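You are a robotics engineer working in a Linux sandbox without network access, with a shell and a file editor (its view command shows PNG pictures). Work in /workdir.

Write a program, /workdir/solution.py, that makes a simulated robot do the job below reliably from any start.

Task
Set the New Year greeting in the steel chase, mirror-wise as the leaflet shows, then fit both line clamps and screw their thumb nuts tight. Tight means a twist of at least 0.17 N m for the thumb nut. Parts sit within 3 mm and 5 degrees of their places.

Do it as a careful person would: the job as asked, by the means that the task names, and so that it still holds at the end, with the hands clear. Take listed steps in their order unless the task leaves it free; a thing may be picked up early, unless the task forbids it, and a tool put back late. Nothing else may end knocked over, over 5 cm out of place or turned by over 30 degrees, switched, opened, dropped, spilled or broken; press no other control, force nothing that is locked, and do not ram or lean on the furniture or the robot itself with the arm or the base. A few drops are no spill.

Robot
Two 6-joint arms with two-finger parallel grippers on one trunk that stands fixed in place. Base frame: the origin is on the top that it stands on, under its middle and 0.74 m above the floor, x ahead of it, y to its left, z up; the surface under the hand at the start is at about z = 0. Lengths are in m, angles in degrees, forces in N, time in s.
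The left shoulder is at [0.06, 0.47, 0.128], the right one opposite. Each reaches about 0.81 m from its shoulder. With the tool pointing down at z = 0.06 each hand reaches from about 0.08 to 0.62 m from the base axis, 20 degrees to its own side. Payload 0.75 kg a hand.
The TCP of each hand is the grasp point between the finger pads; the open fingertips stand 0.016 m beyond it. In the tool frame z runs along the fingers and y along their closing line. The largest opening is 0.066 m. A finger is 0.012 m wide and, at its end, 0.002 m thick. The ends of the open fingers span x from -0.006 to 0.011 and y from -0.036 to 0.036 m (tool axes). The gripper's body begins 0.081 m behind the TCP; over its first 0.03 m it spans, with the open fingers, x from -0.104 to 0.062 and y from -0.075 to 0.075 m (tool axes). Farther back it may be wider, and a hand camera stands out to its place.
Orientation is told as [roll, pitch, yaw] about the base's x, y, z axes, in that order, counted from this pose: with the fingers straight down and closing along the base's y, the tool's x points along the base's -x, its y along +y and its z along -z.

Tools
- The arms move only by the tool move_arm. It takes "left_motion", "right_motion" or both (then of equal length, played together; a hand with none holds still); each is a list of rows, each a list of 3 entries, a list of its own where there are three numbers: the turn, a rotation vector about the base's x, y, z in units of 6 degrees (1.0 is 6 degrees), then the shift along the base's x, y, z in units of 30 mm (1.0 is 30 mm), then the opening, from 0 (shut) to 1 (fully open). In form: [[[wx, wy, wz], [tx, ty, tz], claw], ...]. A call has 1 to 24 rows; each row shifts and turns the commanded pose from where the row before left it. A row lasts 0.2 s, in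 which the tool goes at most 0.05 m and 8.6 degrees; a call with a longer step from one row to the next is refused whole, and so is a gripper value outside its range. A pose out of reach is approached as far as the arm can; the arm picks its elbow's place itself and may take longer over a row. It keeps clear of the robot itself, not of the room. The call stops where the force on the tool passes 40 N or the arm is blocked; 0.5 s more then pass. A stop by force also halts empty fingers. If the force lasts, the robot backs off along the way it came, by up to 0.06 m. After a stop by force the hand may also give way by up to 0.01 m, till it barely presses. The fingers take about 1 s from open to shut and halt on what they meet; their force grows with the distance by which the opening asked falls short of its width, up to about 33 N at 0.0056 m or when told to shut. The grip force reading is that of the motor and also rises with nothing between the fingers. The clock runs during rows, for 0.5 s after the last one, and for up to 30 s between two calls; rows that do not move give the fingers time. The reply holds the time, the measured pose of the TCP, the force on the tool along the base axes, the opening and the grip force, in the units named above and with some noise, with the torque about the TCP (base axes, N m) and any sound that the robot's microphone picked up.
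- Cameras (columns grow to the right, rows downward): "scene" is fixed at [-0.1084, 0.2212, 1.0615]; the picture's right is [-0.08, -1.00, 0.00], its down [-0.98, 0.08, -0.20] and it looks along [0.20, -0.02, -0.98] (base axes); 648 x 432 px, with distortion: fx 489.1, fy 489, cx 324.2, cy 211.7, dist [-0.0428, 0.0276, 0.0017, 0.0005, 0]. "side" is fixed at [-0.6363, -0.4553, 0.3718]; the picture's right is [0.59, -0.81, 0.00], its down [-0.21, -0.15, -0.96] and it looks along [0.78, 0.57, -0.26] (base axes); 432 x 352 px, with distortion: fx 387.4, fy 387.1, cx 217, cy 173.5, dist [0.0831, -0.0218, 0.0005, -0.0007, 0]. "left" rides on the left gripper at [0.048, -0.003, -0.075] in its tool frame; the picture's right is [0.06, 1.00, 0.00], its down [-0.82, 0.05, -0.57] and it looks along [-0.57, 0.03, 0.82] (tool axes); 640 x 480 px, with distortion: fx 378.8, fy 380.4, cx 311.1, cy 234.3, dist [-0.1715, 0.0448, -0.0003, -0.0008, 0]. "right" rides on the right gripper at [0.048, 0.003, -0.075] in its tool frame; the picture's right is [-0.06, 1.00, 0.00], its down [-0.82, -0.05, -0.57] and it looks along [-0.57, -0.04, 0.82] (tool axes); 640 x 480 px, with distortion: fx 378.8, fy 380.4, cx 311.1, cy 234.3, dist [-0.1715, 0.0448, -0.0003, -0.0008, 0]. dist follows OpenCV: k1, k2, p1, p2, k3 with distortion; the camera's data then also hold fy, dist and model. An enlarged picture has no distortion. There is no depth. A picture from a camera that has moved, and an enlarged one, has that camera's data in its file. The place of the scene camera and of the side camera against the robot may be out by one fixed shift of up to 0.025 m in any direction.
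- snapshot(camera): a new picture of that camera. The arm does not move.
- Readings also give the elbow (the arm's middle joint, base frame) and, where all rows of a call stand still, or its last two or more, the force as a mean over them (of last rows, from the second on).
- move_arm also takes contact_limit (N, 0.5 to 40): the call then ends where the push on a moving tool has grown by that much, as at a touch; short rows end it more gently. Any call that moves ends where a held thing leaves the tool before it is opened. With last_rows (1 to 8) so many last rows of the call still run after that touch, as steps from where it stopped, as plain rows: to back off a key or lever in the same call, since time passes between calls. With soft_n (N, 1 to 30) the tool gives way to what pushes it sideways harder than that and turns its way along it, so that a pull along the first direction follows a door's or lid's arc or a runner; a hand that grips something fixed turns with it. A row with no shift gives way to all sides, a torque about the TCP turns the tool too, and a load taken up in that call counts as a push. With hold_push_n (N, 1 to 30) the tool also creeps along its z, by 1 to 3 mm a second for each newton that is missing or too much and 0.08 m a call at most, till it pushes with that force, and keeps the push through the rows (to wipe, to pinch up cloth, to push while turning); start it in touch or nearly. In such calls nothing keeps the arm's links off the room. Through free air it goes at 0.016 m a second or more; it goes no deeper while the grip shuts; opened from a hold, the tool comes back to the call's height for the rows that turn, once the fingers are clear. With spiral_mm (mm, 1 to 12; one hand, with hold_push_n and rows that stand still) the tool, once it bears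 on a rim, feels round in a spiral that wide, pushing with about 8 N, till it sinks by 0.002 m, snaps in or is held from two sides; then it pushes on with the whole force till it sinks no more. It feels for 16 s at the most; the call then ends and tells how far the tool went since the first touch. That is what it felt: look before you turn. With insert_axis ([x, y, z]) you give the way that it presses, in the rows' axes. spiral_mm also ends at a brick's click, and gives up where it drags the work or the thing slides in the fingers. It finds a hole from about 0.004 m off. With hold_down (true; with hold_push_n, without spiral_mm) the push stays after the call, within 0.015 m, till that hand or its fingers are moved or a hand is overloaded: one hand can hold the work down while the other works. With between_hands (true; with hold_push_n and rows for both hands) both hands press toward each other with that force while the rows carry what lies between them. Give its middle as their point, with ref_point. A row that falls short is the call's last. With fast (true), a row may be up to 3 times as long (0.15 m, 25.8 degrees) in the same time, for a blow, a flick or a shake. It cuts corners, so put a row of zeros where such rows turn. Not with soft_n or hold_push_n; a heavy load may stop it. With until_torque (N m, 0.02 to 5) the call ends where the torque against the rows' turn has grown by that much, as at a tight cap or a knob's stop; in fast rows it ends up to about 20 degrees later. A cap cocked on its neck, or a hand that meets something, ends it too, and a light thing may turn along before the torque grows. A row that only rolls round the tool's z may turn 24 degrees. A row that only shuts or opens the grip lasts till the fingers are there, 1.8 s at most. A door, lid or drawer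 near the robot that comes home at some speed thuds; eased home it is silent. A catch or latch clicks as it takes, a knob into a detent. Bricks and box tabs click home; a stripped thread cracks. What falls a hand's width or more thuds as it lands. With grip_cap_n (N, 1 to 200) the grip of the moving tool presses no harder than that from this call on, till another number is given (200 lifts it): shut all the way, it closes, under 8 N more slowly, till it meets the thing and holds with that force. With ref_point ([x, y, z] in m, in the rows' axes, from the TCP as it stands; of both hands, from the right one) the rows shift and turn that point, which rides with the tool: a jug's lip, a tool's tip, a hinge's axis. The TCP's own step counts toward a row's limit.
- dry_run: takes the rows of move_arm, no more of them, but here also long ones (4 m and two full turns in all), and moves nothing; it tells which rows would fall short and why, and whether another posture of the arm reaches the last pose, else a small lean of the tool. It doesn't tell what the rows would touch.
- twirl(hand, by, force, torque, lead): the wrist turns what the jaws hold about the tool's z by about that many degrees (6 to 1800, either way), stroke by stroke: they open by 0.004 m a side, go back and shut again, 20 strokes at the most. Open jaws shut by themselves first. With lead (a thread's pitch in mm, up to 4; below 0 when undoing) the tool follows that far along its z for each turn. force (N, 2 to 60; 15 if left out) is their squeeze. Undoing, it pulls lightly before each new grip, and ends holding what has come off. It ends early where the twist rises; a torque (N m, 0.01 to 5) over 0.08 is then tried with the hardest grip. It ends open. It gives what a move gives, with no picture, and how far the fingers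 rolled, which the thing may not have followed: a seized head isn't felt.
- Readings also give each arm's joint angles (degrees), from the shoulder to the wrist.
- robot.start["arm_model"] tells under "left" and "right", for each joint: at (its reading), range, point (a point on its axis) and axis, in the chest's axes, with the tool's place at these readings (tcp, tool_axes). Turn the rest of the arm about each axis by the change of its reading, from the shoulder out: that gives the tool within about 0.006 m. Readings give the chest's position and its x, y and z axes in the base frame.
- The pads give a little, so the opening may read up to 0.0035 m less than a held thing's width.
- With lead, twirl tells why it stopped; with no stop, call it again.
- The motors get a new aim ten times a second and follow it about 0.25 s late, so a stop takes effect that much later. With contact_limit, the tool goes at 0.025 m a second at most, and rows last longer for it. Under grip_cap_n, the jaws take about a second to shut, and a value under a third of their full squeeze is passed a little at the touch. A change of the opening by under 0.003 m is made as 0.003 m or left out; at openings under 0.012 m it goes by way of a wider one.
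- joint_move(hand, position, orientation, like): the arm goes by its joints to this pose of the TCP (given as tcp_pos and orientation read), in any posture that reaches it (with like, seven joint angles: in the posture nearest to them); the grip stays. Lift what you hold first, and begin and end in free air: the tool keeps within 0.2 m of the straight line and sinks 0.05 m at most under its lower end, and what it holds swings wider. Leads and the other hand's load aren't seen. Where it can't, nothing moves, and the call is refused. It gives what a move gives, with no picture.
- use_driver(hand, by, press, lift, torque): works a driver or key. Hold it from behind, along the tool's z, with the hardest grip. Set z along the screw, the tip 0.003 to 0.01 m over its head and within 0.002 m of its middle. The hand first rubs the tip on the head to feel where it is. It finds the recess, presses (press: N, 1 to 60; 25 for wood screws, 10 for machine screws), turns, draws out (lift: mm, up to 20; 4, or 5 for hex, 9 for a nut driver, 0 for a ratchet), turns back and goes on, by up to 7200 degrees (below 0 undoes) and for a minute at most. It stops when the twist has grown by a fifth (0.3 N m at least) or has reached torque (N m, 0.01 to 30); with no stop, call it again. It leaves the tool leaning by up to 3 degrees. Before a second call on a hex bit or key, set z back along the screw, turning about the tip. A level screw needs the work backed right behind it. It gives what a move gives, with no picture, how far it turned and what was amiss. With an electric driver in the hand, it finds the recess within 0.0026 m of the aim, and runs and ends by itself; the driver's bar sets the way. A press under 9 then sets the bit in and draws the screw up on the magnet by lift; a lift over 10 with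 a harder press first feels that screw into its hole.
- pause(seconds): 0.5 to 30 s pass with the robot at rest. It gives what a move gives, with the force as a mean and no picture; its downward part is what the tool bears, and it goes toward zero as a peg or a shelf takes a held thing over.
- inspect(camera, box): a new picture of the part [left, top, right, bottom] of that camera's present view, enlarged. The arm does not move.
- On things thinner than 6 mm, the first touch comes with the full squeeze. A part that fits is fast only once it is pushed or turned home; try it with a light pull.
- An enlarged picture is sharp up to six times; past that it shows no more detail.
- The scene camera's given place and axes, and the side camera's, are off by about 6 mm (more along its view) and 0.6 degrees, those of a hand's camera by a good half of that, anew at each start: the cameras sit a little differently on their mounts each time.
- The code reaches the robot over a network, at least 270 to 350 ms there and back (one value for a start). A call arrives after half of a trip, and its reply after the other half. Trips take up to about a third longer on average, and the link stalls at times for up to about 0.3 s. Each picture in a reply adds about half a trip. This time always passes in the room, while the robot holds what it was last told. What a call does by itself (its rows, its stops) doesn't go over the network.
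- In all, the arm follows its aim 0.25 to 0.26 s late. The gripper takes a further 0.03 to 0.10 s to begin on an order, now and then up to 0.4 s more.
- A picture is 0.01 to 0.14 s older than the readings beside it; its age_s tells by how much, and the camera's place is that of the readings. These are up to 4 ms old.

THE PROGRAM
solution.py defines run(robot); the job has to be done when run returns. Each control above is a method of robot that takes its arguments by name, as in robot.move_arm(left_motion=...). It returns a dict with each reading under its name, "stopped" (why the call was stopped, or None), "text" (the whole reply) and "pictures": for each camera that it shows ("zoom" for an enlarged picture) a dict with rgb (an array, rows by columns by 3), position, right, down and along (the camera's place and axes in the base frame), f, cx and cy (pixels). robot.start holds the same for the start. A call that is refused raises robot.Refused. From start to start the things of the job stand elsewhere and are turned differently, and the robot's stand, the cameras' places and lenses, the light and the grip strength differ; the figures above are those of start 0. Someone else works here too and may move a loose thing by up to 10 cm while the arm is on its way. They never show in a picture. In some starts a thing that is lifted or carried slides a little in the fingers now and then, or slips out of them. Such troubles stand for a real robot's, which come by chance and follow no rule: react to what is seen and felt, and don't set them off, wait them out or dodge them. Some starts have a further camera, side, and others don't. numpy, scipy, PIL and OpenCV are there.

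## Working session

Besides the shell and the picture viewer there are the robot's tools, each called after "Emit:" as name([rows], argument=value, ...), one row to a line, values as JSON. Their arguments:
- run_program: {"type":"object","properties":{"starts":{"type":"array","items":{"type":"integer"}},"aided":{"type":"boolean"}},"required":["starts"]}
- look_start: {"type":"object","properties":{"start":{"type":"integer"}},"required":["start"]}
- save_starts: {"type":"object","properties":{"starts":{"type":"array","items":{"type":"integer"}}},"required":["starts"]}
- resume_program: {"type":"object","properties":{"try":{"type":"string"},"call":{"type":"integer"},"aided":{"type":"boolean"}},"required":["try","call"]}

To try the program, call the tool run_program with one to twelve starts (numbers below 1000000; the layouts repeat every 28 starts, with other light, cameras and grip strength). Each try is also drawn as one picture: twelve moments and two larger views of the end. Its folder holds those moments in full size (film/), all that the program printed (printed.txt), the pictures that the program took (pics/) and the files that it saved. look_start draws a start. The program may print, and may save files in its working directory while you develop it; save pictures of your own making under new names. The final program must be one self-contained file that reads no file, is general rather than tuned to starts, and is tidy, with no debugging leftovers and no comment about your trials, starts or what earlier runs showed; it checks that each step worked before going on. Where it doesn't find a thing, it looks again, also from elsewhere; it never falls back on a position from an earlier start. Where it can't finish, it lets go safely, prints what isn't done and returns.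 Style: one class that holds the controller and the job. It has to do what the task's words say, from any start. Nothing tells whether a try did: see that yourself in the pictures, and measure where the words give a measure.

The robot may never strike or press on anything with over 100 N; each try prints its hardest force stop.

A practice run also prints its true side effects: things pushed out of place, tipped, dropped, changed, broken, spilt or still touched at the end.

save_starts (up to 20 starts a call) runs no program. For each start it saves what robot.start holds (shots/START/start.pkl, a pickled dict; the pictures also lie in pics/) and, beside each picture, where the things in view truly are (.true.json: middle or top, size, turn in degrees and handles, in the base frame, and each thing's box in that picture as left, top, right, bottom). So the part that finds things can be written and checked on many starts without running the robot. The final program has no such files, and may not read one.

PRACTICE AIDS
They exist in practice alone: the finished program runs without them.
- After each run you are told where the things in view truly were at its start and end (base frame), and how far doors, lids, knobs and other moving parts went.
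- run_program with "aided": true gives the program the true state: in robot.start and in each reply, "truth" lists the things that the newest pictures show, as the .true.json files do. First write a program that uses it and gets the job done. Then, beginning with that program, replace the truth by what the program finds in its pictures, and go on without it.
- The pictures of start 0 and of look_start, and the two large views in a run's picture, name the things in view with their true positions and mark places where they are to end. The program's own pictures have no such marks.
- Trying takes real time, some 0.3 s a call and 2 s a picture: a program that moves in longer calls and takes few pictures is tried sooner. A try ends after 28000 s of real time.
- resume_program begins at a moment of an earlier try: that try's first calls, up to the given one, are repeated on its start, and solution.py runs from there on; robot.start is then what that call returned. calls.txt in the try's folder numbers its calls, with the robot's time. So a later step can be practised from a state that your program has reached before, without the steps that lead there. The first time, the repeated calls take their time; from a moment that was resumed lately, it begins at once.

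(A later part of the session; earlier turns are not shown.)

```bash
cd /workdir; cat src/b_core.py
```

```text
class Typesetter:
    """The controller and the job."""

    class Setback(Exception):
        """A step did not work out; it may be tried again after a new look."""

    def __init__(self, robot):
        self.robot = robot
        self.shapes = {kind: shape_of(kind) for kind in SIZES}
        self.covariance = np.zeros((0, 0))
        self.unknowns = []
        self.things = []
        self.chase = self.new_thing("chase", np.eye(4), spread(1, 1))
        self.steps = job_steps()
        self.done = 0
        self.felt = np.zeros(len(TABLE), bool)
        self.area = np.zeros((0, 2))
        self.vacated, self.last_seen = [], []
        self.fumbled = np.zeros(3)
        self.arms = [self.new_arm("left", 1), self.new_arm("right", -1)]
        self.take_readings(robot.start)
        for arm in self.arms:
            arm.aim = arm.goal = arm.reading
            arm.mount = invert(arm.reading) @ self.as_picture(robot.start["pictures"][arm.name]).place

    # ------------------------------------------------------------------ estimation

    def unknown(self, value, sigma):
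        """Add six numbers to the filter: joint offsets, or the error of a pose."""
        count = len(self.covariance)
        self.covariance = block_diag(self.covariance, np.diag(sigma ** 2))
        self.unknowns.append(Record(value=value, rows=slice(count, count + 6)))
        return self.unknowns[-1]

    def fade(self, unknown, keep, sigma):
        """Keep that share of what is known about an unknown and let the rest lapse to `sigma`."""
        self.covariance[unknown.rows] *= keep
        self.covariance[:, unknown.rows] *= keep
        self.covariance[unknown.rows, unknown.rows] += (1 - keep ** 2) * np.diag(sigma ** 2)

    def loosen(self, thing, sigma):
        """Allow for a thing's having shifted by about `sigma`."""
        self.covariance[thing.pose.rows, thing.pose.rows] += np.diag(sigma ** 2)

    def restart(self, thing, pose, sigma, carrier=None):
        """A thing is now at `pose`: in the base frame, or in that of the arm or the chase that carries it."""
        thing.pose.value, thing.carrier = pose, carrier
        self.fade(thing.pose, 0, sigma)

    def new_thing(self, kind, pose, sigma, size=None):
        thing = Record(kind=kind, size=np.array(size or SIZES[kind]), pose=self.unknown(pose, sigma), carrier=None,
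                       origin=pose, misses=0, merit=1.0, on_felt=False)
        self.things.append(thing)
        return thing

    def new_arm(self, name, side):
        model = self.robot.start["arm_model"][name]
        chest = np.array(self.robot.start["chest position"])
        axes = np.array(model["axis"])[JOINTS]
        points = (np.array(model["point"])[JOINTS] + chest) * 1000
        along, right = np.array([-.574, .0345 * side, .818]), np.array([.06 * side, .9982, 0])
        seat = frame([right, np.cross(along, right), along], (48, -2.4 * side, -75))
        return Record(name=name, side=side, shoulder=points[1], points=points,
                      axes=axes / np.linalg.norm(axes, axis=1, keepdims=True),
                      zero=np.radians(model["at"])[JOINTS],
                      home=frame(model["tool_axes"], (np.array(model["tcp"]) + chest) * 1000),
                      offsets=self.unknown(np.zeros(6), np.radians([.9, .5, .5, 2.5, 2.0, 2.5])),
                      seat=self.unknown(seat, spread(4, .25)),
                      play=self.unknown(np.eye(4), spread(.5, .15)),
                      reading=None, lag=np.zeros(6), claw=FULL_OPENING, parked=False, calibrated=False)

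    @staticmethod
    def kinematics(arm, joints):
        """The tool's pose, and the twist of each joint in the base frame."""
        pose, twists = np.eye(4), []
        for axis, point, angle in zip(arm.axes, arm.points, joints - arm.zero):
            direction = pose[:3, :3] @ axis
            twists.append(np.r_[np.cross(apply(pose, point), direction), direction])
            pose = pose @ shift(*point) @ step_pose(np.r_[0, 0, 0, axis * angle]) @ shift(*-point)
        return pose @ arm.home, np.array(twists).T

    def joints_for(self, arm, pose):
        azimuth = bearing(pose[:3, 3] - arm.shoulder)
        roll = wrap(bearing(-pose[:3, 0]) - azimuth)
        joints = np.radians([-arm.side * azimuth, 20, 90, 0, 70, arm.side * roll])
        scale = spread(1, 1 / DEGREE * WRIST)
        for _ in range(12):
            reached, twists = self.kinematics(arm, joints)
            slope = scale[:, None] * (adjoint(shift(*-reached[:3, 3])) @ twists)
            error = scale * difference(pose, reached)
            joints = joints + np.clip(np.linalg.solve(slope.T @ slope + 200 * np.eye(6), slope.T @ error), -.4, .4)
            if np.abs(error).max() < .5:
                break
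        return joints

    def bend(self, arm, joints, by):
        """What turning the joints a little farther does to the tool's pose."""
        return self.kinematics(arm, joints + by)[0] @ invert(self.kinematics(arm, joints)[0])

    def tool(self, arm):
        """Where the tool truly is, as far as is known."""
        return self.bend(arm, arm.joints, arm.offsets.value) @ arm.reading @ arm.play.value

    def where(self, thing):
        if thing.carrier is None:
            return thing.pose.value
        return (self.where(self.chase) if thing.carrier is self.chase else self.tool(thing.carrier)) @ thing.pose.value

    def top(self, thing):
        return self.where(thing)[2, 3] + thing.size[2]

    def held(self, arm):
        return next((thing for thing in self.things if thing.carrier is arm), None)

    def loose(self):
        return [thing for thing in self.things if thing.carrier is None and thing is not self.chase]

    def in_chase(self, thing):
        return invert(self.where(self.chase)) @ self.where(thing)

    def take_readings(self, reply):
        for arm in self.arms:
            reading = shift(*np.array(reply[arm.name + "_tcp_pos"]) * 1000)
            reading[:3, :3] = Rotation.from_euler("xyz", reply[arm.name + "_orientation"], True).as_matrix()
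            reading = reading @ DOWN
            if arm.reading is not None:
                moved = np.linalg.norm(difference(reading, arm.reading) * spread(1, 100 / DEGREE))
                keep = np.exp(-moved / 150)
                arm.play.value = step_pose(keep * pose_step(arm.play.value))
                self.fade(arm.play, keep, spread(.5, .15))
            arm.reading = reading
            arm.joints = np.radians(reply[arm.name + "_joint angles"])[JOINTS]
            arm.opening = reply[arm.name + "_opening"] * 1000

    def expect(self, arm, thing):
        """A thing's pose before the hand's camera, and its slope by the unknowns. None is the tool."""
        slope = np.zeros((6, len(self.covariance)))
        in_tool = np.eye(4)
        if thing:
            slope[:, thing.pose.rows] = np.eye(6)
            in_tool = thing.pose.value
        if thing and thing.carrier is self.chase:
            slope[:, self.chase.pose.rows] = adjoint(invert(thing.pose.value))
        if thing and thing.carrier is not arm:
            in_tool = invert(self.tool(arm)) @ self.where(thing)
            slope[:, arm.play.rows] = -adjoint(invert(in_tool))
            twists = self.kinematics(arm, arm.joints + arm.offsets.value)[1]
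            slope[:, arm.offsets.rows] = -adjoint(invert(self.where(thing))) @ twists
        seen = invert(arm.seat.value) @ in_tool
        slope[:, arm.seat.rows] = -adjoint(invert(seen))
        return seen, slope

    def learn(self, slope, prior, fit):
        """Take in a fit that moved an expected pose, which was uncertain by `prior`."""
        gain = self.covariance @ slope.T @ np.linalg.inv(prior)
        self.covariance -= gain @ (prior - fit.covariance) @ gain.T
        self.covariance = (self.covariance + self.covariance.T) / 2
        change = gain @ fit.step
        for unknown in self.unknowns:
            part = change[unknown.rows]
            unknown.value = unknown.value + part if unknown.value.ndim == 1 else unknown.value @ step_pose(part)

    # ------------------------------------------------------------------ seeing

    @staticmethod
    def as_picture(data, arm=None):
        image = cv2.GaussianBlur(data["rgb"].astype(np.float32), (0, 0), .7)
        return Record(image=image, clear=np.ones(image.shape[:2], np.float32), arm=arm,
                      focal=np.array([data["f"], data.get("fy", data["f"])]),
                      centre=np.array([data["cx"], data["cy"]]), dist=data.get("dist", (0,) * 5),
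                      place=frame([data["right"], data["down"], data["along"]], np.array(data["position"]) * 1000))

    def look(self, arm):
        picture = self.as_picture(self.robot.snapshot(camera=arm.name)["pictures"][arm.name], arm)
        arm.reading = picture.place @ invert(arm.mount)
        return picture

    def camera(self, picture):
        return self.tool(picture.arm) @ picture.arm.seat.value if picture.arm else picture.place

    def unhidden(self, picture, level=np.inf):
        """The part of a picture that neither the fingers nor pieces that stand out above `level` cover."""
        mask, arm = picture.clear.copy(), picture.arm
        if arm:
            for side in (-1, 1):
                finger = (np.array(FINGER_COVER) + (0, arm.opening / 2, 0)) * (1, side, 1)
                cover(mask, project(picture, apply(invert(arm.seat.value), finger)))
        for thing in self.things:
            if thing is not self.chase and self.top(thing) > level + 2.5:
                self.blank(picture, mask, self.where(thing), thing.size, level)
        return cv2.erode(mask, np.ones((3, 3)))

    def blank(self, picture, mask, pose, size, level=0.0):
        """Take out of a mask what a box covers with its part above `level`."""
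        corners = apply(pose, box_corners(np.add(size, (1.5, 1.5, .5))))
        corners[:, 2] = np.maximum(corners[:, 2], level)
        corners = apply(invert(self.camera(picture)), corners)
        if corners[:, 2].min() > 20:
            cover(mask, cv2.convexHull(project(picture, corners).astype(np.float32))[:, 0])

    @staticmethod
    def overhead(picture, mask, plane, half, cell):
        """A plane (given before the camera) as seen from straight above, and where it is seen."""
        steps = np.arange(-half, half + 1) * cell
        points = apply(plane, np.dstack([*np.meshgrid(steps, steps), np.zeros((len(steps),) * 2)]))
        pixels = project(picture, points)
        blur = .4 * cell * picture.focal[0] / np.linalg.norm(plane[:3, 3])
        image = cv2.GaussianBlur(picture.image, (0, 0), max(blur, .3))
        return sample(image, pixels), sample(mask, pixels, 0) * (points[..., 2] > 20)

    def search(self, picture, mask, seen, kind, reach, angles, cell):
        """Score a kind of thing at all shifts up to `reach` from `seen`; gives best scores and angles."""
        shape = self.shapes[kind]
        core = int(np.hypot(*shape.size[:2]) / 2 / cell) + 2
        image, clear = self.overhead(picture, mask, seen @ shift(z=shape.size[2]), int(reach / cell) + core, cell)
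        image = cv2.GaussianBlur(image, (0, 0), .7)
        slopes = (np.gradient(image, axis=1) + 1j * np.gradient(image, axis=0)) * clear[..., None]
        floor = 1.5 + .03 * image.mean(2)
        fields = []
        for colour in np.unique(shape.colours, axis=0):
            if colour.any():
                field = slopes @ colour / np.hypot(np.abs(slopes @ colour), floor)
            else:
                field = (slopes ** 2).sum(2) / ((np.abs(slopes) ** 2).sum(2) + floor ** 2)
            fields.append((np.dstack([field.real, field.imag]).astype(np.float32),
                           (shape.colours == colour).all(1), 1 if colour.any() else 2))
        scores = []
        for angle in angles:
            twist = np.exp(1j * angle * DEGREE)
            spots = (shape.points @ (1, 1j, 0)) * twist / cell + core * (1 + 1j)
            normals = (shape.tangents @ (1, 1j, 0)) * twist * 1j
            score = 0
            for field, chosen, power in fields:
                kernel = np.zeros((2 * core + 1,) * 2, complex)
                cells = np.round(spots.imag[chosen]).astype(int), np.round(spots.real[chosen]).astype(int)
                np.add.at(kernel, cells, normals[chosen] ** power * shape.weights[chosen])
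                score = score + cv2.matchTemplate(field, np.dstack([kernel.real, kernel.imag]).astype(np.float32),
                                                  cv2.TM_CCORR)
            scores.append(score / shape.weights.sum())
        return np.max(scores, 0), np.asarray(angles)[np.argmax(scores, 0)]

    @staticmethod
    def peaks(scores, angles, cell, count, apart=8.0):
        """The best places of a search, each as its score and its pose from where the search began."""
        scores, found = scores.copy(), []
        for _ in range(count):
            row, column = np.unravel_index(scores.argmax(), scores.shape)
            x, y = (np.array([column, row]) - len(scores) // 2) * cell
            found.append((scores[row, column], shift(x, y) @ turn("z", angles[row, column])))
            cv2.circle(scores, (int(column), int(row)), int(apart / cell), -1, -1)
        return found

    @staticmethod
    def edges(picture, mask, shape, seen, span):
        """For each sample of an outline, the nearest edge in the picture that has the right colours."""
        points = apply(seen, shape.points)
        pixels = project(picture, points)
        tangents = project(picture, apply(seen, shape.points + .1 * shape.tangents)) - pixels
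        tangents /= np.linalg.norm(tangents, axis=1, keepdims=True) + 1e-12
        normals = tangents[:, ::-1] * (1, -1)
        across, along = np.arange(-span - 1.5, span + 1.6, .5), np.linspace(-2.4, 2.4, 5)
        profiles = sample(picture.image, pixels[:, None, None] + across[:, None, None] * normals[:, None, None]
                          + along[:, None] * tangents[:, None, None]).mean(2)
        steps, across = profiles[:, 4:] - profiles[:, :-4], across[3:-3]
        rises = np.where(shape.colours.any(1)[:, None], np.einsum("nsc,nc->ns", steps, shape.colours),
                         np.linalg.norm(steps, axis=2))
        before, rise, after = rises[:, :-2], rises[:, 1:-1], rises[:, 2:]
        merit = np.where((rise >= before) & (rise >= after), rise * np.exp(-.5 * (across / span) ** 2), 0)
        best = np.arange(len(points)), merit.argmax(1)
        offsets = across[best[1]] + .25 * (before - after)[best] / np.minimum((before - 2 * rise + after)[best], -1e-6)
        eye = invert(seen)[:3, 3] - shape.points
        facing = np.cross(shape.tangents, eye)[:, 2] / np.linalg.norm(eye, axis=1)
        shown = (sample(mask, pixels[None], 0)[0] > .99) & (points[:, 2] > 20)
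        return Record(normals=normals, pixels=pixels + offsets[:, None] * normals, shown=shown,
                      weights=np.where(facing < -.08, shape.near, shape.weights) * shown,
                      found=np.clip(merit[best] / 8 - .4, 0, 1), contrast=np.tanh(steps[:, 1:-1][best].mean(1) / 40))
< truncated lines 277-304 >
...tline looks like that kind of piece, up to 1."""
        width, depth, top = SIZES[kind]
        image, clear = self.overhead(picture, mask, seen @ shift(z=top), 24, .5)
        grid = np.dstack(np.meshgrid(*[np.arange(-24, 25) * .5] * 2))
        if kind in GLYPHS:
            # The face is bright and the shoulder below it dark; the walls between them are left out.
            eye = invert(seen)[:3, 3] - (0, 0, top - RELIEF)
            drop = RELIEF * eye[:2] / eye[2]
            face, *walls = [glyph_picture(kind, part * drop, 24, .5) for part in (0, .5, 1)]
            shoulder = (np.abs(grid - drop) < (width / 2 - .9, depth / 2 - .9)).all(2)
            inside = (face > .7) | shoulder & (np.max(walls, 0) < face + .2)
        elif kind == "nut":
            inside = np.abs(np.linalg.norm(grid, axis=2) - 7.5) < 3
        else:
            inside = (np.abs(grid) < (width / 2 - 1, depth / 2 - 1)).all(2)
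        inside &= clear > .99
        if inside.sum() < 80:
            return 0.0
        colours = image[inside] + 12
        if kind in GLYPHS:
            return np.nan_to_num(np.corrcoef(np.log(colours[:, :2].sum(1)), face[inside])[0, 1])
        red, green, blue = colours.T
        if kind == "clamp":
            return np.mean((blue > 1.12 * red) & (blue > .98 * green))
        return np.mean(~is_felt(colours) & (colours.min(1) > .75 * colours.max(1)))

    def track(self, picture, thing, reach=0.0, angles=(0,), least=.6):
        """Measure a thing, if need be after a search round where it is expected; tells if it is there."""
        expected, slope = self.expect(picture.arm, thing)
        mask, seen, spans = self.unhidden(picture, self.top(thing)), expected, (5, 3, 2, 2)
        if reach:
            cell = 2.0 if thing is self.chase else .7
            seen = expected @ self.peaks(*self.search(picture, mask, expected, thing.kind, reach, angles, cell),
                                         cell, 1)[0][1]
            spans = (12, 8) + spans if thing is self.chase else spans
        # An outline that is a little too large or small passes for a nearer or farther thing.
        ray = np.r_[invert(expected)[:3, 3] - (0, 0, thing.size[2]), 0, 0, 0] * .3 / thing.size[:2].min()
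        prior = slope @ self.covariance @ slope.T + np.outer(ray, ray) + np.diag(spread(.1, .05) ** 2)
        fit = self.fit(picture, mask, self.shapes[thing.kind], seen, expected, prior, spans)
        good = fit.share >= least and fit.shown > (.04 if thing is self.chase and reach < 10 else .15) and fit.surprise < 8
        if good and thing is not self.chase:
            good = self.likeness(picture, mask, thing.kind, fit.seen) > .6
        if good:
            self.learn(slope, prior, fit)
        return good

    def track_fingers(self, picture):
        """Measure how the camera sits on its hand by the fingertips in its picture."""
        expected, slope = self.expect(picture.arm, None)
        prior, shape = slope @ self.covariance @ slope.T, finger_shape(picture.arm.opening)
        fits = [self.fit(picture, picture.clear, shape, shift(x, y) @ expected, expected, prior,
                         (18, 12, 8, 5, 3, 2)) for x in (-2, 2) for y in (-4, 0, 4)]
        fit = max(fits, key=lambda fit: fit.share)
        if fit.share > .8:
            self.learn(slope, prior, fit)
        return fit.share > .8

    def surfaces(self, picture, mask, pose, size):
        """The heights of what a box at about this pose may rest on: the felt, the chase or the table."""
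        body = picture.clear.copy()
        self.blank(picture, body, pose, size)
        ring = (cv2.erode(body, np.ones((3, 3))) > cv2.erode(body, np.ones((19, 19)))) & (mask > 0)
        if is_felt(picture.image[ring]).sum() > .3 * ring.sum():
            return [FELT]
        if (np.abs((invert(self.where(self.chase)) @ pose)[:2, 3]) < self.chase.size[:2] / 2).all():
            return [SLOT_FLOOR, CHASE_TOP]
        return [0.0]

    def standing(self, picture, mask, kind, seen):
        """The upright pose of a fitted piece on what it stands on."""
        camera, top = self.camera(picture), SIZES[kind][2]
        pose = camera @ seen
        level = min(self.surfaces(picture, mask, pose, SIZES[kind]), key=lambda level: abs(level - pose[2, 3]))
        ray = apply(pose, (0, 0, top)) - camera[:3, 3]
        foot = camera[:3, 3] + ray * (level + top - camera[2, 3]) / ray[2] - (0, 0, top)
        return shift(*foot) @ turn("z", bearing(pose[:3, 0]))

    def spot(self, picture, centre, reach):
        """The pieces that a picture shows within reach of a point of the table."""
        mask, origin = self.unhidden(picture), invert(self.camera(picture)) @ shift(*centre[:2], FELT)
        prior, finds = np.diag(spread((2, 2, 3), (1, 1, 6)) ** 2), []
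        for kind in PIECES:
            scores = self.search(picture, mask, origin, kind, reach, range(0, REPEATS.get(kind, 360), 10), 1.0)
            for score, place in self.peaks(*scores, 1.0, 8):
                if score < .5:
                    break
                fit = self.fit(picture, mask, self.shapes[kind], origin @ place, origin @ place, prior, (4, 3, 2, 2))
                likeness = self.likeness(picture, mask, kind, fit.seen)
                if fit.shown > .85 and fit.share > (.85 if kind == "space" else .7) and likeness > .75:
                    pose = self.standing(picture, mask, kind, fit.seen)
                    finds.append(Record(kind=kind, merit=score * likeness ** 2 - .3 * (kind == "space"),
                                        pose=pose, on_felt=np.isclose(pose[2, 3], FELT)))
        kept = []
        for find in sorted(finds, key=lambda find: -find.merit):
            if (distances(find.pose[:3, 3], [other.pose[:2, 3] for other in kept]) > 10
                    and find.merit > (.75 if find.kind == "nut" else .25)):
                kept.append(find)
        return kept

    def patches(self, picture, kind, centre, reach, level=22.0):
        """Sharp patches in the colour of a kind of piece that no known thing accounts for, as rectangles."""
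        mask, plane, cell = self.unhidden(picture, 0), shift(*centre[:2], level), .5
        if kind in ("space", "nut"):
            self.blank(picture, mask, self.where(self.chase), self.chase.size)
        image, clear = self.overhead(picture, mask, invert(self.camera(picture)) @ plane, int(reach / cell), cell)
        disc = cv2.getStructuringElement(cv2.MORPH_ELLIPSE, (13, 13))
        coloured = cv2.morphologyEx(np.uint8(has_colour(kind, image) & (clear > .99)), cv2.MORPH_OPEN, disc)
        contrast, found = cv2.morphologyEx(image, cv2.MORPH_GRADIENT, np.ones((5, 5))).max(2), []
        for contour in cv2.findContours(coloured, cv2.RETR_EXTERNAL, cv2.CHAIN_APPROX_NONE)[0]:
            middle, sides, angle = cv2.minAreaRect(contour)
            sides, area = (np.array(sides) + 1) * cell, cv2.contourArea(contour) * cell ** 2
            if (area > max(100, .6 * sides.prod()) and sides.min() > 7 and sides.max() < 1.4 * np.linalg.norm(SIZES[kind])
                    and np.median(contrast[contour[:, 0, 1], contour[:, 0, 0]]) > 14):
                pose = plane @ shift(*(np.array(middle) * cell - reach)) @ turn("z", angle + 90 * sides.argmax())
                found.append(Record(kind=kind, pose=pose, sides=np.sort(sides)[::-1]))
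        return found

    # ------------------------------------------------------------------ moving

    def command_for(self, arm, goal, ways=np.zeros(6)):
        """What has to be commanded for the tool to come to `goal`, with each joint turning its way, 1 or -1."""
        reach = (distances(apply(goal, (0, 0, -WRIST)), arm.shoulder[:2]) - 400) / 150
        lead = arm.lag + (SAG + ways[:, None] * FRICTION) @ (1, reach) * DEGREE
        return self.bend(arm, self.joints_for(arm, goal), lead - arm.offsets.value) @ goal @ invert(arm.play.value)

    def joint_steps(self, arm, start, end):
        return self.joints_for(arm, end) - self.joints_for(arm, start)

    @staticmethod
    def path(arm, start, end, pace):
        """Poses on the straight way from `start` to `end`, clear of the shoulder and within the wrist's range."""
        ends = np.array([start[:3, 3], end[:3, 3]]) - arm.shoulder
        azimuths, headings = bearing(ends.T), [bearing(-pose[:3, 0]) for pose in (start, end)]
        swing = np.diff(azimuths + wrap(headings - azimuths))[0]
        first, last = turn("z", -headings[0]) @ start, turn("z", -headings[1]) @ end
        lean, least = difference(last, first)[3:], np.hypot(*ends.T[:2]).min()
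        count = max(np.linalg.norm(ends[1] - ends[0]) / pace, (abs(swing) + np.linalg.norm(lean) / DEGREE) / 8.3)
        poses = []
        for part in np.linspace(0, 1, int(count) + 2):
            out = ends[0] + part * (ends[1] - ends[0])
            out[:2] *= max(least / np.hypot(*out[:2]), 1)
            poses.append(turn("z", headings[0] + part * swing) @ step_pose(np.r_[0, 0, 0, part * lean]) @ first)
            poses[-1][:3, 3] = arm.shoulder + out
        return poses

    @staticmethod
    def row(arm, step):
        return [(step[3:] / DEGREE / 6).tolist(), (step[:3] / 30).tolist(), arm.claw / FULL_OPENING]

    def play(self, arm, poses, **options):
        """Command poses, one a row; tells by the reply whether the stop that `options` ask for came."""
        rows = [self.row(arm, difference(after, before)) for before, after in zip([arm.aim] + poses, poses)]
        arm.aim, arm.parked = poses[-1], False
        for first in range(0, len(rows), 24):
            reply = self.robot.move_arm(**{arm.name + "_motion": rows[first:first + 24]}, **options)
            self.take_readings(reply)
            if reply["stopped"]:
                arm.aim, arm.goal = arm.reading, self.tool(arm)
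                break
        if self.held(arm) and arm.opening < 6:
            raise self.Setback(f"the {self.held(arm).kind} slipped out")
        if reply["stopped"] and not (options and re.search("torque|sank", reply["stopped"])):
            raise self.Setback(reply["stopped"])
        return reply

    def move(self, arm, *goals, pace=15.0, rest=0):
        """Go through true tool poses, `pace` millimetres a row, and stand still for `rest` rows."""
        poses, start = [arm.aim], self.tool(arm)
        for goal in goals:
            ways = np.clip(self.joint_steps(arm, start, goal) / (.15 * DEGREE), -1, 1)
            leg = self.path(arm, self.command_for(arm, arm.goal, ways), self.command_for(arm, goal, ways), pace)
            poses += self.path(arm, poses[-1], leg[1], 45)[1:] + leg[2:]
            arm.goal = start = goal
        return self.play(arm, poses[1:] + poses[-1:] * rest)

    def descend(self, arm, goal, heights):
        """Come down to `goal` through free air in stages, learning at each how far the joints still lag."""
        for height in heights:
            self.move(arm, shift(z=height) @ goal, pace=10)
            if np.linalg.norm((arm.goal - self.tool(arm))[:3, 3]) > 20:
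                self.start_afresh(arm)
                raise self.Setback(f"the {arm.name} arm fell short")
            arm.lag = np.clip(arm.lag + .6 * self.joint_steps(arm, self.tool(arm), arm.goal), -.03, .03)

    def jump(self, arm, goal):
        """Go by the joints, which also tells for certain what the arm's command is."""
        aim = self.command_for(arm, goal)
        angles = Rotation.from_matrix((aim @ DOWN)[:3, :3]).as_euler("xyz", True)
        like = np.insert(np.degrees(self.joints_for(arm, aim)), 2, 0)
        self.take_readings(self.robot.joint_move(hand=arm.name, position=(aim[:3, 3] / 1000).tolist(),
                                                 orientation=angles.tolist(), like=like.tolist()))
        arm.aim, arm.goal = aim, goal

    def grip(self, arm, opening):
        arm.claw = opening
        self.play(arm, [arm.aim])

    def rise(self, arm, height=CARRY):
        if arm.goal[2, 3] < height - 1:
            self.move(arm, shift(z=height - arm.goal[2, 3]) @ arm.goal)

    def start_afresh(self, arm):
        """Go up into free air and there set the command, which has become uncertain."""
        self.rise(arm)
        self.jump(arm, arm.goal)

    def park(self, arm):
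        if not arm.parked:
            self.rise(arm, 130)
            self.move(arm, shift(270, 440 * arm.side, 200) @ DOWN, pace=36)
            self.jump(arm, arm.goal)
            arm.parked = True

    def make_room(self, arm):
        self.park(self.arms[arm is self.arms[0]])

    def travel(self, arm, goal):
        """Go to `goal`, or above it, at a height that clears everything on the table."""
        self.make_room(arm)
        self.rise(arm)
        self.move(arm, shift(z=max(CARRY - goal[2, 3], 0)) @ goal, pace=28 if self.held(arm) else 36)

    def strain(self, arm, goal):
        """How awkward it is for an arm to come down to a pose; infinite beyond the joints' ranges."""
        wrist = apply(goal, (0, 0, -WRIST)) + (0, 0, max(CARRY - goal[2, 3], 0)) - arm.shoulder
        roll, pitch = abs(wrap(bearing(-goal[:3, 0]) - bearing(goal[:3, 3] - arm.shoulder))), 70
        if np.linalg.norm(wrist) > 592:
            return np.inf
        if goal[2, 2] > -.95:
            pitch, roll = np.abs(np.degrees(self.joints_for(arm, goal)[4:]))
        if roll > 166:
            return np.inf
        overhang = max(self.outside(corner) for corner in apply(goal, BODY[[0, 15, 16, 31]]))
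        return (max(np.linalg.norm(wrist) - 530, 0) / 20 + max(210 - np.hypot(*wrist[:2]), 0) / 40
                + max(roll - 90, 0) / 60 + max(35 - pitch, 0) / 6 + max(overhang - 125, 0) / 15)

    def reaches(self, arm, *goals):
        """Ask the robot whether the arm gets down to these poses without meeting itself."""
        if max(self.strain(arm, goal) for goal in goals) == np.inf:
            return False
        self.make_room(arm)
        rows, start = [], arm.aim
        for goal in goals:
            for end in (self.command_for(arm, shift(z=height) @ goal) for height in (30, -4)):
                poses = self.path(arm, start, end, 1000)
                rows.append(self.row(arm, sum(map(difference, poses[1:], poses))))
                start = end
        short = re.search(r"short: row ([\d, ]+)", self.robot.dry_run(**{arm.name + "_motion": rows})["text"])
        return not short or all(int(row) % 2 for row in re.findall(r"\d+", short[1]))


    def best(self, options):
        """The cheapest of some options whose arm can take up all of its poses, or None."""
        options = list(options)
        for option in options:
            option.cost += sum(self.strain(option.arm, pose) for pose in option.poses) + .2 * option.arm.parked
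        for option in sorted(options, key=lambda option: option.cost)[:24]:
            if option.cost < 14 and self.reaches(option.arm, *option.poses):
                return option
        return None
```

```bash
cd /workdir; sed -n 275,306p src/b_core.py; echo -------; sed -n 1,330p src/c_job.py
```

```text
                      weights=np.where(facing < -.08, shape.near, shape.weights) * shown,
                      found=np.clip(merit[best] / 8 - .4, 0, 1), contrast=np.tanh(steps[:, 1:-1][best].mean(1) / 40))

    def fit(self, picture, mask, shape, seen, expected, covariance, spans):
        """Draw an outline onto the picture's edges, starting at `seen` and held by what is expected.

        Glare makes bright things look larger, by `bloom` pixels all round; that is fitted too.
        """
        stiffness, bloom = block_diag(np.linalg.inv(covariance), 1 / .3 ** 2), 0.0
        for span in spans:
            edges = self.edges(picture, mask, shape, seen, span)
            for _ in range(3):
                errors, *nudged = [((project(picture, apply(seen, shape.points + nudge)) - edges.pixels)
                                    * edges.normals).sum(1) for nudge in np.r_[np.zeros((1, 3)), .01 * np.eye(3)]]
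                slope = (np.array(nudged) - errors).T / .01
                slope = np.c_[slope, np.cross(shape.points, slope), -edges.contrast]
                errors -= bloom * edges.contrast
                trust = edges.weights * edges.found / (1 + (errors / max(.25 * span, .5)) ** 2) ** 1.5 / .7 ** 2
                curvature = slope.T @ (slope * trust[:, None]) + stiffness
                pull = slope.T @ (trust * errors) + stiffness @ np.r_[pose_step(invert(expected) @ seen), bloom]
                change = -np.linalg.solve(curvature, pull)
                seen, bloom = seen @ step_pose(change[:6]), bloom + change[6]
        step = pose_step(invert(expected) @ seen)
        return Record(seen=seen, step=step, covariance=np.linalg.inv(curvature)[:6, :6], bloom=bloom,
                      surprise=np.sqrt(step @ stiffness[:6, :6] @ step),
                      share=edges.weights @ (edges.found * (np.abs(errors) < 1.2)) / max(edges.weights.sum(), 1e-6),
                      shown=np.average(edges.shown, weights=shape.weights))

    def likeness(self, picture, mask, kind, seen):
        """How much the top inside a fitted outline looks like that kind of piece, up to 1."""
        width, depth, top = SIZES[kind]
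        image, clear = self.overhead(picture, mask, seen @ shift(z=top), 24, .5)
-------
    # ------------------------------------------------------------------ finding the things

    def outside(self, point):
        """How far a point lies outside the area of the trays and the chase, beyond which tall things may stand."""
        if len(self.area) < 3:
            return np.inf
        return max(-cv2.pointPolygonTest(cv2.convexHull(np.float32(self.area)), tuple(point[:2]), True), 0)

    def look_from(self, arm, goal):
        arm.claw = arm.claw if self.held(arm) else FULL_OPENING
        self.travel(arm, goal)
        self.move(arm, goal, rest=1)
        return self.look(arm)

    def view(self, arm, point, height=105.0, twist=0.0):
        """A picture with a point of the table well before the hand's camera, or None."""
        heading = bearing(point[:2] - arm.shoulder[:2]) + twist
        for swing in (0, 60, -60, 120, -120):
            for back in (45, 10, 110):
                goal = shift(*point[:2], height) @ turn("z", heading + swing) @ shift(-back) @ DOWN
                if self.outside(goal[:3, 3]) < 25 and self.reaches(arm, goal):
                    return self.look_from(arm, goal)
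        return None

    def best_view(self, goals):
        """A picture from one of some poses, each given with its cost, by whichever arm gets there best."""
        option = self.best(Record(arm=arm, poses=[goal], cost=cost) for goal, cost in goals for arm in self.arms)
        return option and self.look_from(option.arm, *option.poses)

    def nearest_arm(self, point):
        return min(self.arms, key=lambda arm: distances(point, arm.shoulder[:2]))

    def note_felt(self, picture):
        """Mark the points of the table where a picture shows the felt of a tray."""
        points = apply(invert(self.camera(picture)), np.c_[TABLE, np.full(len(TABLE), FELT)])
        pixels = project(picture, points)[None]
        shown = (sample(self.unhidden(picture), pixels, 0)[0] > .99) & (points[:, 2] > 20)
        felt = np.float32(shown & is_felt(sample(cv2.blur(picture.image, (5, 5)), pixels)[0]))
        self.felt |= cv2.blur(felt.reshape(GRID.shape[1:]), (3, 3)).ravel() > .5
        self.area = np.unique(np.r_[self.area, TABLE[self.felt]], axis=0)

    def overviews(self):
        """Wide pictures of the table: the fixed camera's first, then the hands' from the side and from above."""
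        for arm in self.arms:
            self.park(arm)
        yield self.as_picture(self.robot.snapshot(camera="scene")["pictures"]["scene"])
        for arm in self.arms:
            self.move(arm, shift(250, 400 * arm.side, 220) @ turn("z", -90 * arm.side) @ DOWN, rest=1)
            yield self.look(arm)
            self.park(arm)
        for arm in self.arms if len(self.area) else ():
            yield self.view(arm, self.area.mean(0), 180)

    def find_chase(self, arm=None):
        """Look for the chase all over the table, and make sure of it from close by."""
        for picture in filter(None, self.overviews()):
            self.note_felt(picture)
            origin = shift(250)
            scores = self.search(picture, self.unhidden(picture), invert(self.camera(picture)) @ origin, "chase",
                                 300, range(0, 360, 5), 2.5)
            for score, place in self.peaks(*scores, 2.5, 3, 60):
                middle = (origin @ place)[:3, 3]
                if score - self.outside(middle) / 300 > .33:
                    self.restart(self.chase, origin @ place, spread((25, 25, .2), (.05, .05, 6)))
                    if self.close_in(arm or self.nearest_arm(middle)):
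                        return
        raise self.Setback("the chase is not to be found")

    def close_in(self, arm):
        """Measure the chase from three sides, and with it the errors of an arm and its camera."""
        seen = 0
        for height, twist, reach in ((130, 0, 60), (80, 35, 8), (70, -30, 8)):
            picture = self.view(arm, self.where(self.chase)[:3, 3], height, twist)
            if not picture:
                return False
            if not seen and not self.held(arm):
                self.track_fingers(picture)
            if not self.track(picture, self.chase, reach, range(-15, 16, 3) if reach > 10 else (-2, 0, 2)):
                break
            self.note_felt(picture)
            self.area = np.r_[self.area, apply(self.where(self.chase), box_corners(self.chase.size))[:4, :2]]
            seen += 1
        arm.calibrated = seen > 1
        return arm.calibrated

    def sight_chase(self, picture):
        """Measure the chase, which a touch or another hand may have shifted."""
        before = self.where(self.chase)
        self.loosen(self.chase, spread((.7, .7, .02), (.005, .005, .3)))
        if not self.track(picture, self.chase, 8, (-3, 0, 3)):
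            self.loosen(self.chase, spread((30, 30, .02), (.005, .005, 10)))
            if not self.track(picture, self.chase, 130, range(-45, 46, 3), .7):
                self.rise(picture.arm)
                if not self.close_in(picture.arm):
                    self.find_chase(picture.arm)
                raise self.Setback("the chase was lost from sight")
        if np.linalg.norm(difference(self.where(self.chase), before) / spread(8, 4)) > 1:
            raise self.Setback("the chase has moved")

    def adopt(self, find, thing=None):
        """Take a find for the present pose of a thing, or for a new thing."""
        sigma = spread((4, 4, .3 if find.on_felt else 2), (.2, .2, 4))
        if thing is None:
            thing = self.new_thing(find.kind, find.pose, sigma)
        else:
            repeat = REPEATS.get(find.kind, 360)
            turned = wrap(bearing(self.where(thing)[:3, 0]) - bearing(find.pose[:3, 0]))
            self.restart(thing, find.pose @ turn("z", repeat * round(turned / repeat)), sigma)
        thing.merit, thing.on_felt = find.merit, find.on_felt
        return thing

    def take_stock(self, picture, centre, reach):
        """Note the pieces that stand in the trays round a point; gives what looks like a missing one elsewhere."""
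        strays = []
        for find in self.spot(picture, centre, reach):
            there = [thing for thing in self.things if thing is not self.chase
                     and distances(self.where(thing)[:3, 3], find.pose[:2, 3]) < 11]
            if not there and find.on_felt:
                self.adopt(find)
            elif not there and find.kind in self.missing() and find.merit > (.35 if find.kind == "space" else .5):
                strays.append(Record(kind=find.kind, pose=find.pose, sides=SIZES[find.kind][:2]))
            elif there and there[0].carrier is None and there[0].merit < find.merit:
                if there[0].kind != find.kind:
                    self.forget(there.pop(0))
                self.adopt(find, *there[:1])
        return strays

    def forget(self, thing):
        self.things = [other for other in self.things if other is not thing]
        for step in self.steps:
            step.thing = None if step.thing is thing else step.thing

    def lose(self, thing):
        """Give a thing up; it is to be looked for where it was, and along the way that it was carried."""
        now = self.where(thing)[:3, 3]
        if thing.on_felt and thing.carrier is None:
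            self.vacated.append(now)
        carried = any(thing.carrier is arm for arm in self.arms)
        self.last_seen = list(np.linspace(now, thing.origin[:3, 3] if carried else now, 6)[:, :2])
        self.forget(thing)

    def missing(self):
        """The kinds of piece of which fewer are known than the job needs."""
        needed, known = [step.kind for step in self.steps], [thing.kind for thing in self.things]
        return sorted({kind for kind in needed if known.count(kind) < needed.count(kind)})

    def survey(self):
        """Make sure that no piece is missing; a second search looks from another side."""
        if not (self.sweep(0) or self.sweep(70)):
            raise self.Setback("not to be found: " + ", ".join(self.missing()))
        self.last_seen = []

    def sweep(self, twist):
        """Look over the table until no piece is missing: where one was lost, the trays, then round them."""
        unseen, lost = np.ones(len(TABLE), bool), self.last_seen
        centre = lost[2] if lost else self.tool(max(self.arms, key=lambda arm: not arm.parked))[:2, 3]
        while self.missing():
            gaps = distances(TABLE, TABLE[self.felt])
            if lost:
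                gaps = np.minimum(gaps + 30, distances(TABLE, lost) - 70)
            gaps = np.minimum(gaps, distances(TABLE, self.where(self.chase)[:2, 3]) / 2 + 30)
            rings = np.where(unseen, np.ceil(np.maximum(gaps - 10, 0) / 50), np.inf)
            if rings.min() > 3:
                return False
            first = np.argmin(rings * 2000 + distances(TABLE, centre))
            centre = TABLE[(rings == rings[first]) & (distances(TABLE, TABLE[first]) < 85)].mean(0)
            unseen[first] = False
            picture = self.view(self.nearest_arm(centre), centre, twist=twist)
            if not picture:
                unseen &= distances(TABLE, [centre, TABLE[first]]) > 40
                continue
            strays = self.take_stock(picture, centre, 90)
            self.note_felt(picture)
            points = apply(invert(self.camera(picture)), np.c_[TABLE, np.full(len(TABLE), 25)])
            clear = sample(cv2.erode(self.unhidden(picture), np.ones((61, 61)), borderValue=0),
                           project(picture, points)[None], 0)[0]
            unseen &= (clear < .99) | (distances(TABLE, centre) > 80)
            if lost or rings.min() > 0:
                strays += [patch for kind in self.missing() for patch in self.patches(picture, kind, centre, 105)]
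                for stray in strays:
                    if stray.kind in self.missing():
                        self.rescue(stray.kind, stray.pose[:3, 3])
        return True

    def orient_symmetric(self):
        """Take pieces that look the same both ways to stand the way round that their neighbours do."""
        others = [thing for thing in self.loose() if thing.kind in GLYPHS and thing.kind not in REPEATS]
        for thing in self.loose():
            if thing.on_felt and REPEATS.get(thing.kind) == 180:
                nearest = min(others + [self.chase],
                              key=lambda other: distances(self.where(other)[:3, 3], self.where(thing)[:2, 3]))
                if self.where(thing)[:3, 0] @ self.where(nearest)[:3, 0] < 0:
                    thing.pose.value = thing.pose.value @ turn("z", 180)

    # ------------------------------------------------------------------ picking up

    @staticmethod
    def grasp(step, heading, tilt, room):
        """The tool's pose in the frame of a piece, with the fingertips `room` away from its neighbour in the line."""
        width, _, top = SIZES[step.kind]
        along = 6.0 if step.kind == "clamp" else -step.line.way * max(6 + room - width / 2, 0)
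        corner = 5 * np.sin(abs(tilt) * DEGREE) * (step.kind == "clamp")
        return (shift(along, 0, top - GRIP_DEPTHS[step.kind] + corner)
                @ hand_pose(heading, tilt, (0, 0, TIP[2]) if step.kind == "nut" else TIP))

    @staticmethod
    def span(thing, grasp):
        """A thing's width between the fingers."""
        return thing.size[0] if thing.kind == "nut" else np.abs(grasp[:2, 1]) @ thing.size[:2]

    def crowding(self, thing, grasp, pose):
        """How far the open hand would reach into other things when it grasps a thing that is at `pose`."""
        half = self.span(thing, grasp) / 2 + 5
        fingers = [(x, side * (half + y), z) for x, z, thick in FINGER_HULL for y in (0, thick) for side in (-1, 1)]
        points = apply(pose @ grasp, np.r_[fingers, BODY])
        points, worst = points[points[:, 2] < 36], 0.0
        for other in self.things:
            if other is not thing:
                inside = other.size * (.5, .5, 0) + 2 - np.abs(apply(invert(self.where(other)), points))
                inside[:, 2] = 2 * (self.top(other) + 1.5 - points[:, 2])
                worst = inside.min(1).max(initial=worst)
        return worst

    def destination(self, arm, step, grasp):
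        """A step's place in the chase; a nut goes there turned so that the arm's wrist is straight."""
        if step.kind != "nut":
            return step.place
        pose = self.where(self.chase) @ step.place
        return step.place @ turn("z", bearing(pose[:3, 3] - arm.shoulder) - bearing(-(pose @ grasp)[:3, 0]))

    def grips(self, step, things, headings):
        """All ways to take one of these things, each with what it costs."""
        tilts = [0] if step.kind == "nut" else [0, 8, -8, 16, -16, 24, -24, 32, -32]
        for thing, heading, tilt in product(things, range(0, 360, 30) if step.kind == "nut" else headings, tilts):
            grasp = self.grasp(step, heading, tilt, 2 if thing.on_felt else 5)
            cost = abs(tilt) / 8 + (tilt < 0) * .3 + self.crowding(thing, grasp, self.where(thing)) + thing.misses
            for arm in self.arms:
                yield Record(arm=arm, thing=thing, grasp=grasp, cost=cost)

    def transfer(self, grip, target, cost=0.0):
        """The option of taking a thing by a grip and bringing it to `target`."""
        return Record(arm=grip.arm, thing=grip.thing, grasp=grip.grasp, target=target, cost=grip.cost + cost,
                      poses=[self.where(grip.thing) @ grip.grasp, target @ grip.grasp])

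    def free_places(self, near):
        """The nearest places in the trays that have been emptied, well apart."""
        taken, free = [self.where(thing)[:2, 3] for thing in self.loose() if thing.kind != "lump"], []
        for place in sorted(self.vacated, key=lambda place: distances(place, near[:2])):
            if distances(place, taken) > 32:
                taken.append(place[:2])
                free.append(shift(*place[:2], FELT))
        return free[:4]

    def fetch(self, step):
        """Pick up a piece for a step; one that no grip takes to its place is first stood elsewhere."""
        self.survey()
        self.orient_symmetric()
        things = [step.thing] if step.thing else [thing for thing in self.loose() if thing.kind == step.kind]
        chase = self.where(self.chase)
        option = self.best(self.transfer(grip, chase @ self.destination(grip.arm, step, grip.grasp))
                           for grip in self.grips(step, things, (0, 180)))
        if option:
            self.pick(option.arm, option.thing, option.grasp)
            step.thing = option.thing
            return option.arm
        places = self.free_places((chase @ step.place)[:3, 3])[:2]
        option = self.best(self.transfer(grip, place @ turn("z", bearing(chase[:3, 0])))
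                           for grip in self.grips(step, things, (0, 90, 180, 270)) for place in places)
        if option:
            self.carry(option)
        raise self.Setback(f"no grip takes the {step.kind} straight to its place")

    def confirm(self, arm, thing):
        """Make sure from close by that a thing is what and where it is thought to be."""
        picture, before = self.look(arm), self.where(thing)
        finds = [find for find in self.spot(picture, before[:3, 3], 16) if find.kind == thing.kind]
        if finds:
            self.adopt(min(finds, key=lambda find: distances(find.pose[:3, 3], before[:2, 3])), thing)
        if not finds or not self.track(picture, thing):
            self.lose(thing)
            self.take_stock(picture, before[:3, 3], 110)
            raise self.Setback(f"the {thing.kind} is not where it was")
        if np.linalg.norm(difference(self.where(thing), before) / spread(15, 15)) > 1:
            raise self.Setback(f"the {thing.kind} has been moved")

    def arrive(self, arm, goal, slack):
        """Bring the open hand down to within `slack` of `goal`, going up again if it lands on something."""
        for _ in range(4):
            self.descend(arm, goal, [0])
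            error = (invert(goal) @ self.tool(arm))[:3, 3]
            if (np.abs(error) < slack).all():
                return
            if error[2] < -3.5:
                self.move(arm, shift(z=8 - error[2]) @ goal)
        raise self.Setback("the fingers do not get into place")

    def pick(self, arm, thing, grasp):
        arm.claw = self.span(thing, grasp) + 11
        self.travel(arm, self.where(thing) @ grasp)
        self.descend(arm, self.where(thing) @ grasp, [30])
        if thing.kind == "lump":
            self.descend(arm, self.where(thing) @ grasp, [22])
            self.fumbled = (self.where(thing) @ grasp)[:3, 1]
            self.arrive(arm, self.where(thing) @ grasp, (2.5, 2.5, 2 if thing.settled else 9))
        else:
            self.confirm(arm, thing)
            self.descend(arm, self.where(thing) @ grasp, [GRIP_DEPTHS[thing.kind] + 5])
            thing.misses += 1
            if not self.track(self.look(arm), thing):
                raise self.Setback(f"the {thing.kind} has been moved")
            self.arrive(arm, self.where(thing) @ grasp, (2, 2.5, 2 if thing.kind in GLYPHS else 1.3))
            self.track(self.look(arm), thing)
        self.grip(arm, 0)
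        if arm.opening < 6 or abs(arm.opening - self.span(thing, grasp)) > (12 if thing.kind == "lump" else 3):
            raise self.Setback(f"the fingers did not take the {thing.kind} squarely")
        thing.misses, thing.origin, self.fumbled = 0, self.where(thing), np.zeros(3)
        if thing.on_felt:
            self.vacated.append(thing.origin[:3, 3])
        # The pads centre the piece between them and square it up.
        pose = invert(grasp)
        pose[:3, 3] = (invert(self.tool(arm)) @ thing.origin)[:3, 3] * (1, 0, 1) + pose[:3, 3] * (0, 1, 0)
        self.restart(thing, pose, spread((1, .3, .8), (.6, 1.5, .5)), arm)

    def release(self, arm, pose, carrier=None):
        """Let go of what the hand holds, which then rests at `pose`."""
        thing = self.held(arm)
        thing.on_felt = abs(pose[2, 3] - FELT) < 1 and not carrier and thing.kind != "lump"
        self.restart(thing, pose, spread((1.5, .7, .4), (.5, .5, 1)), carrier)
        self.grip(arm, arm.opening + 12)
```

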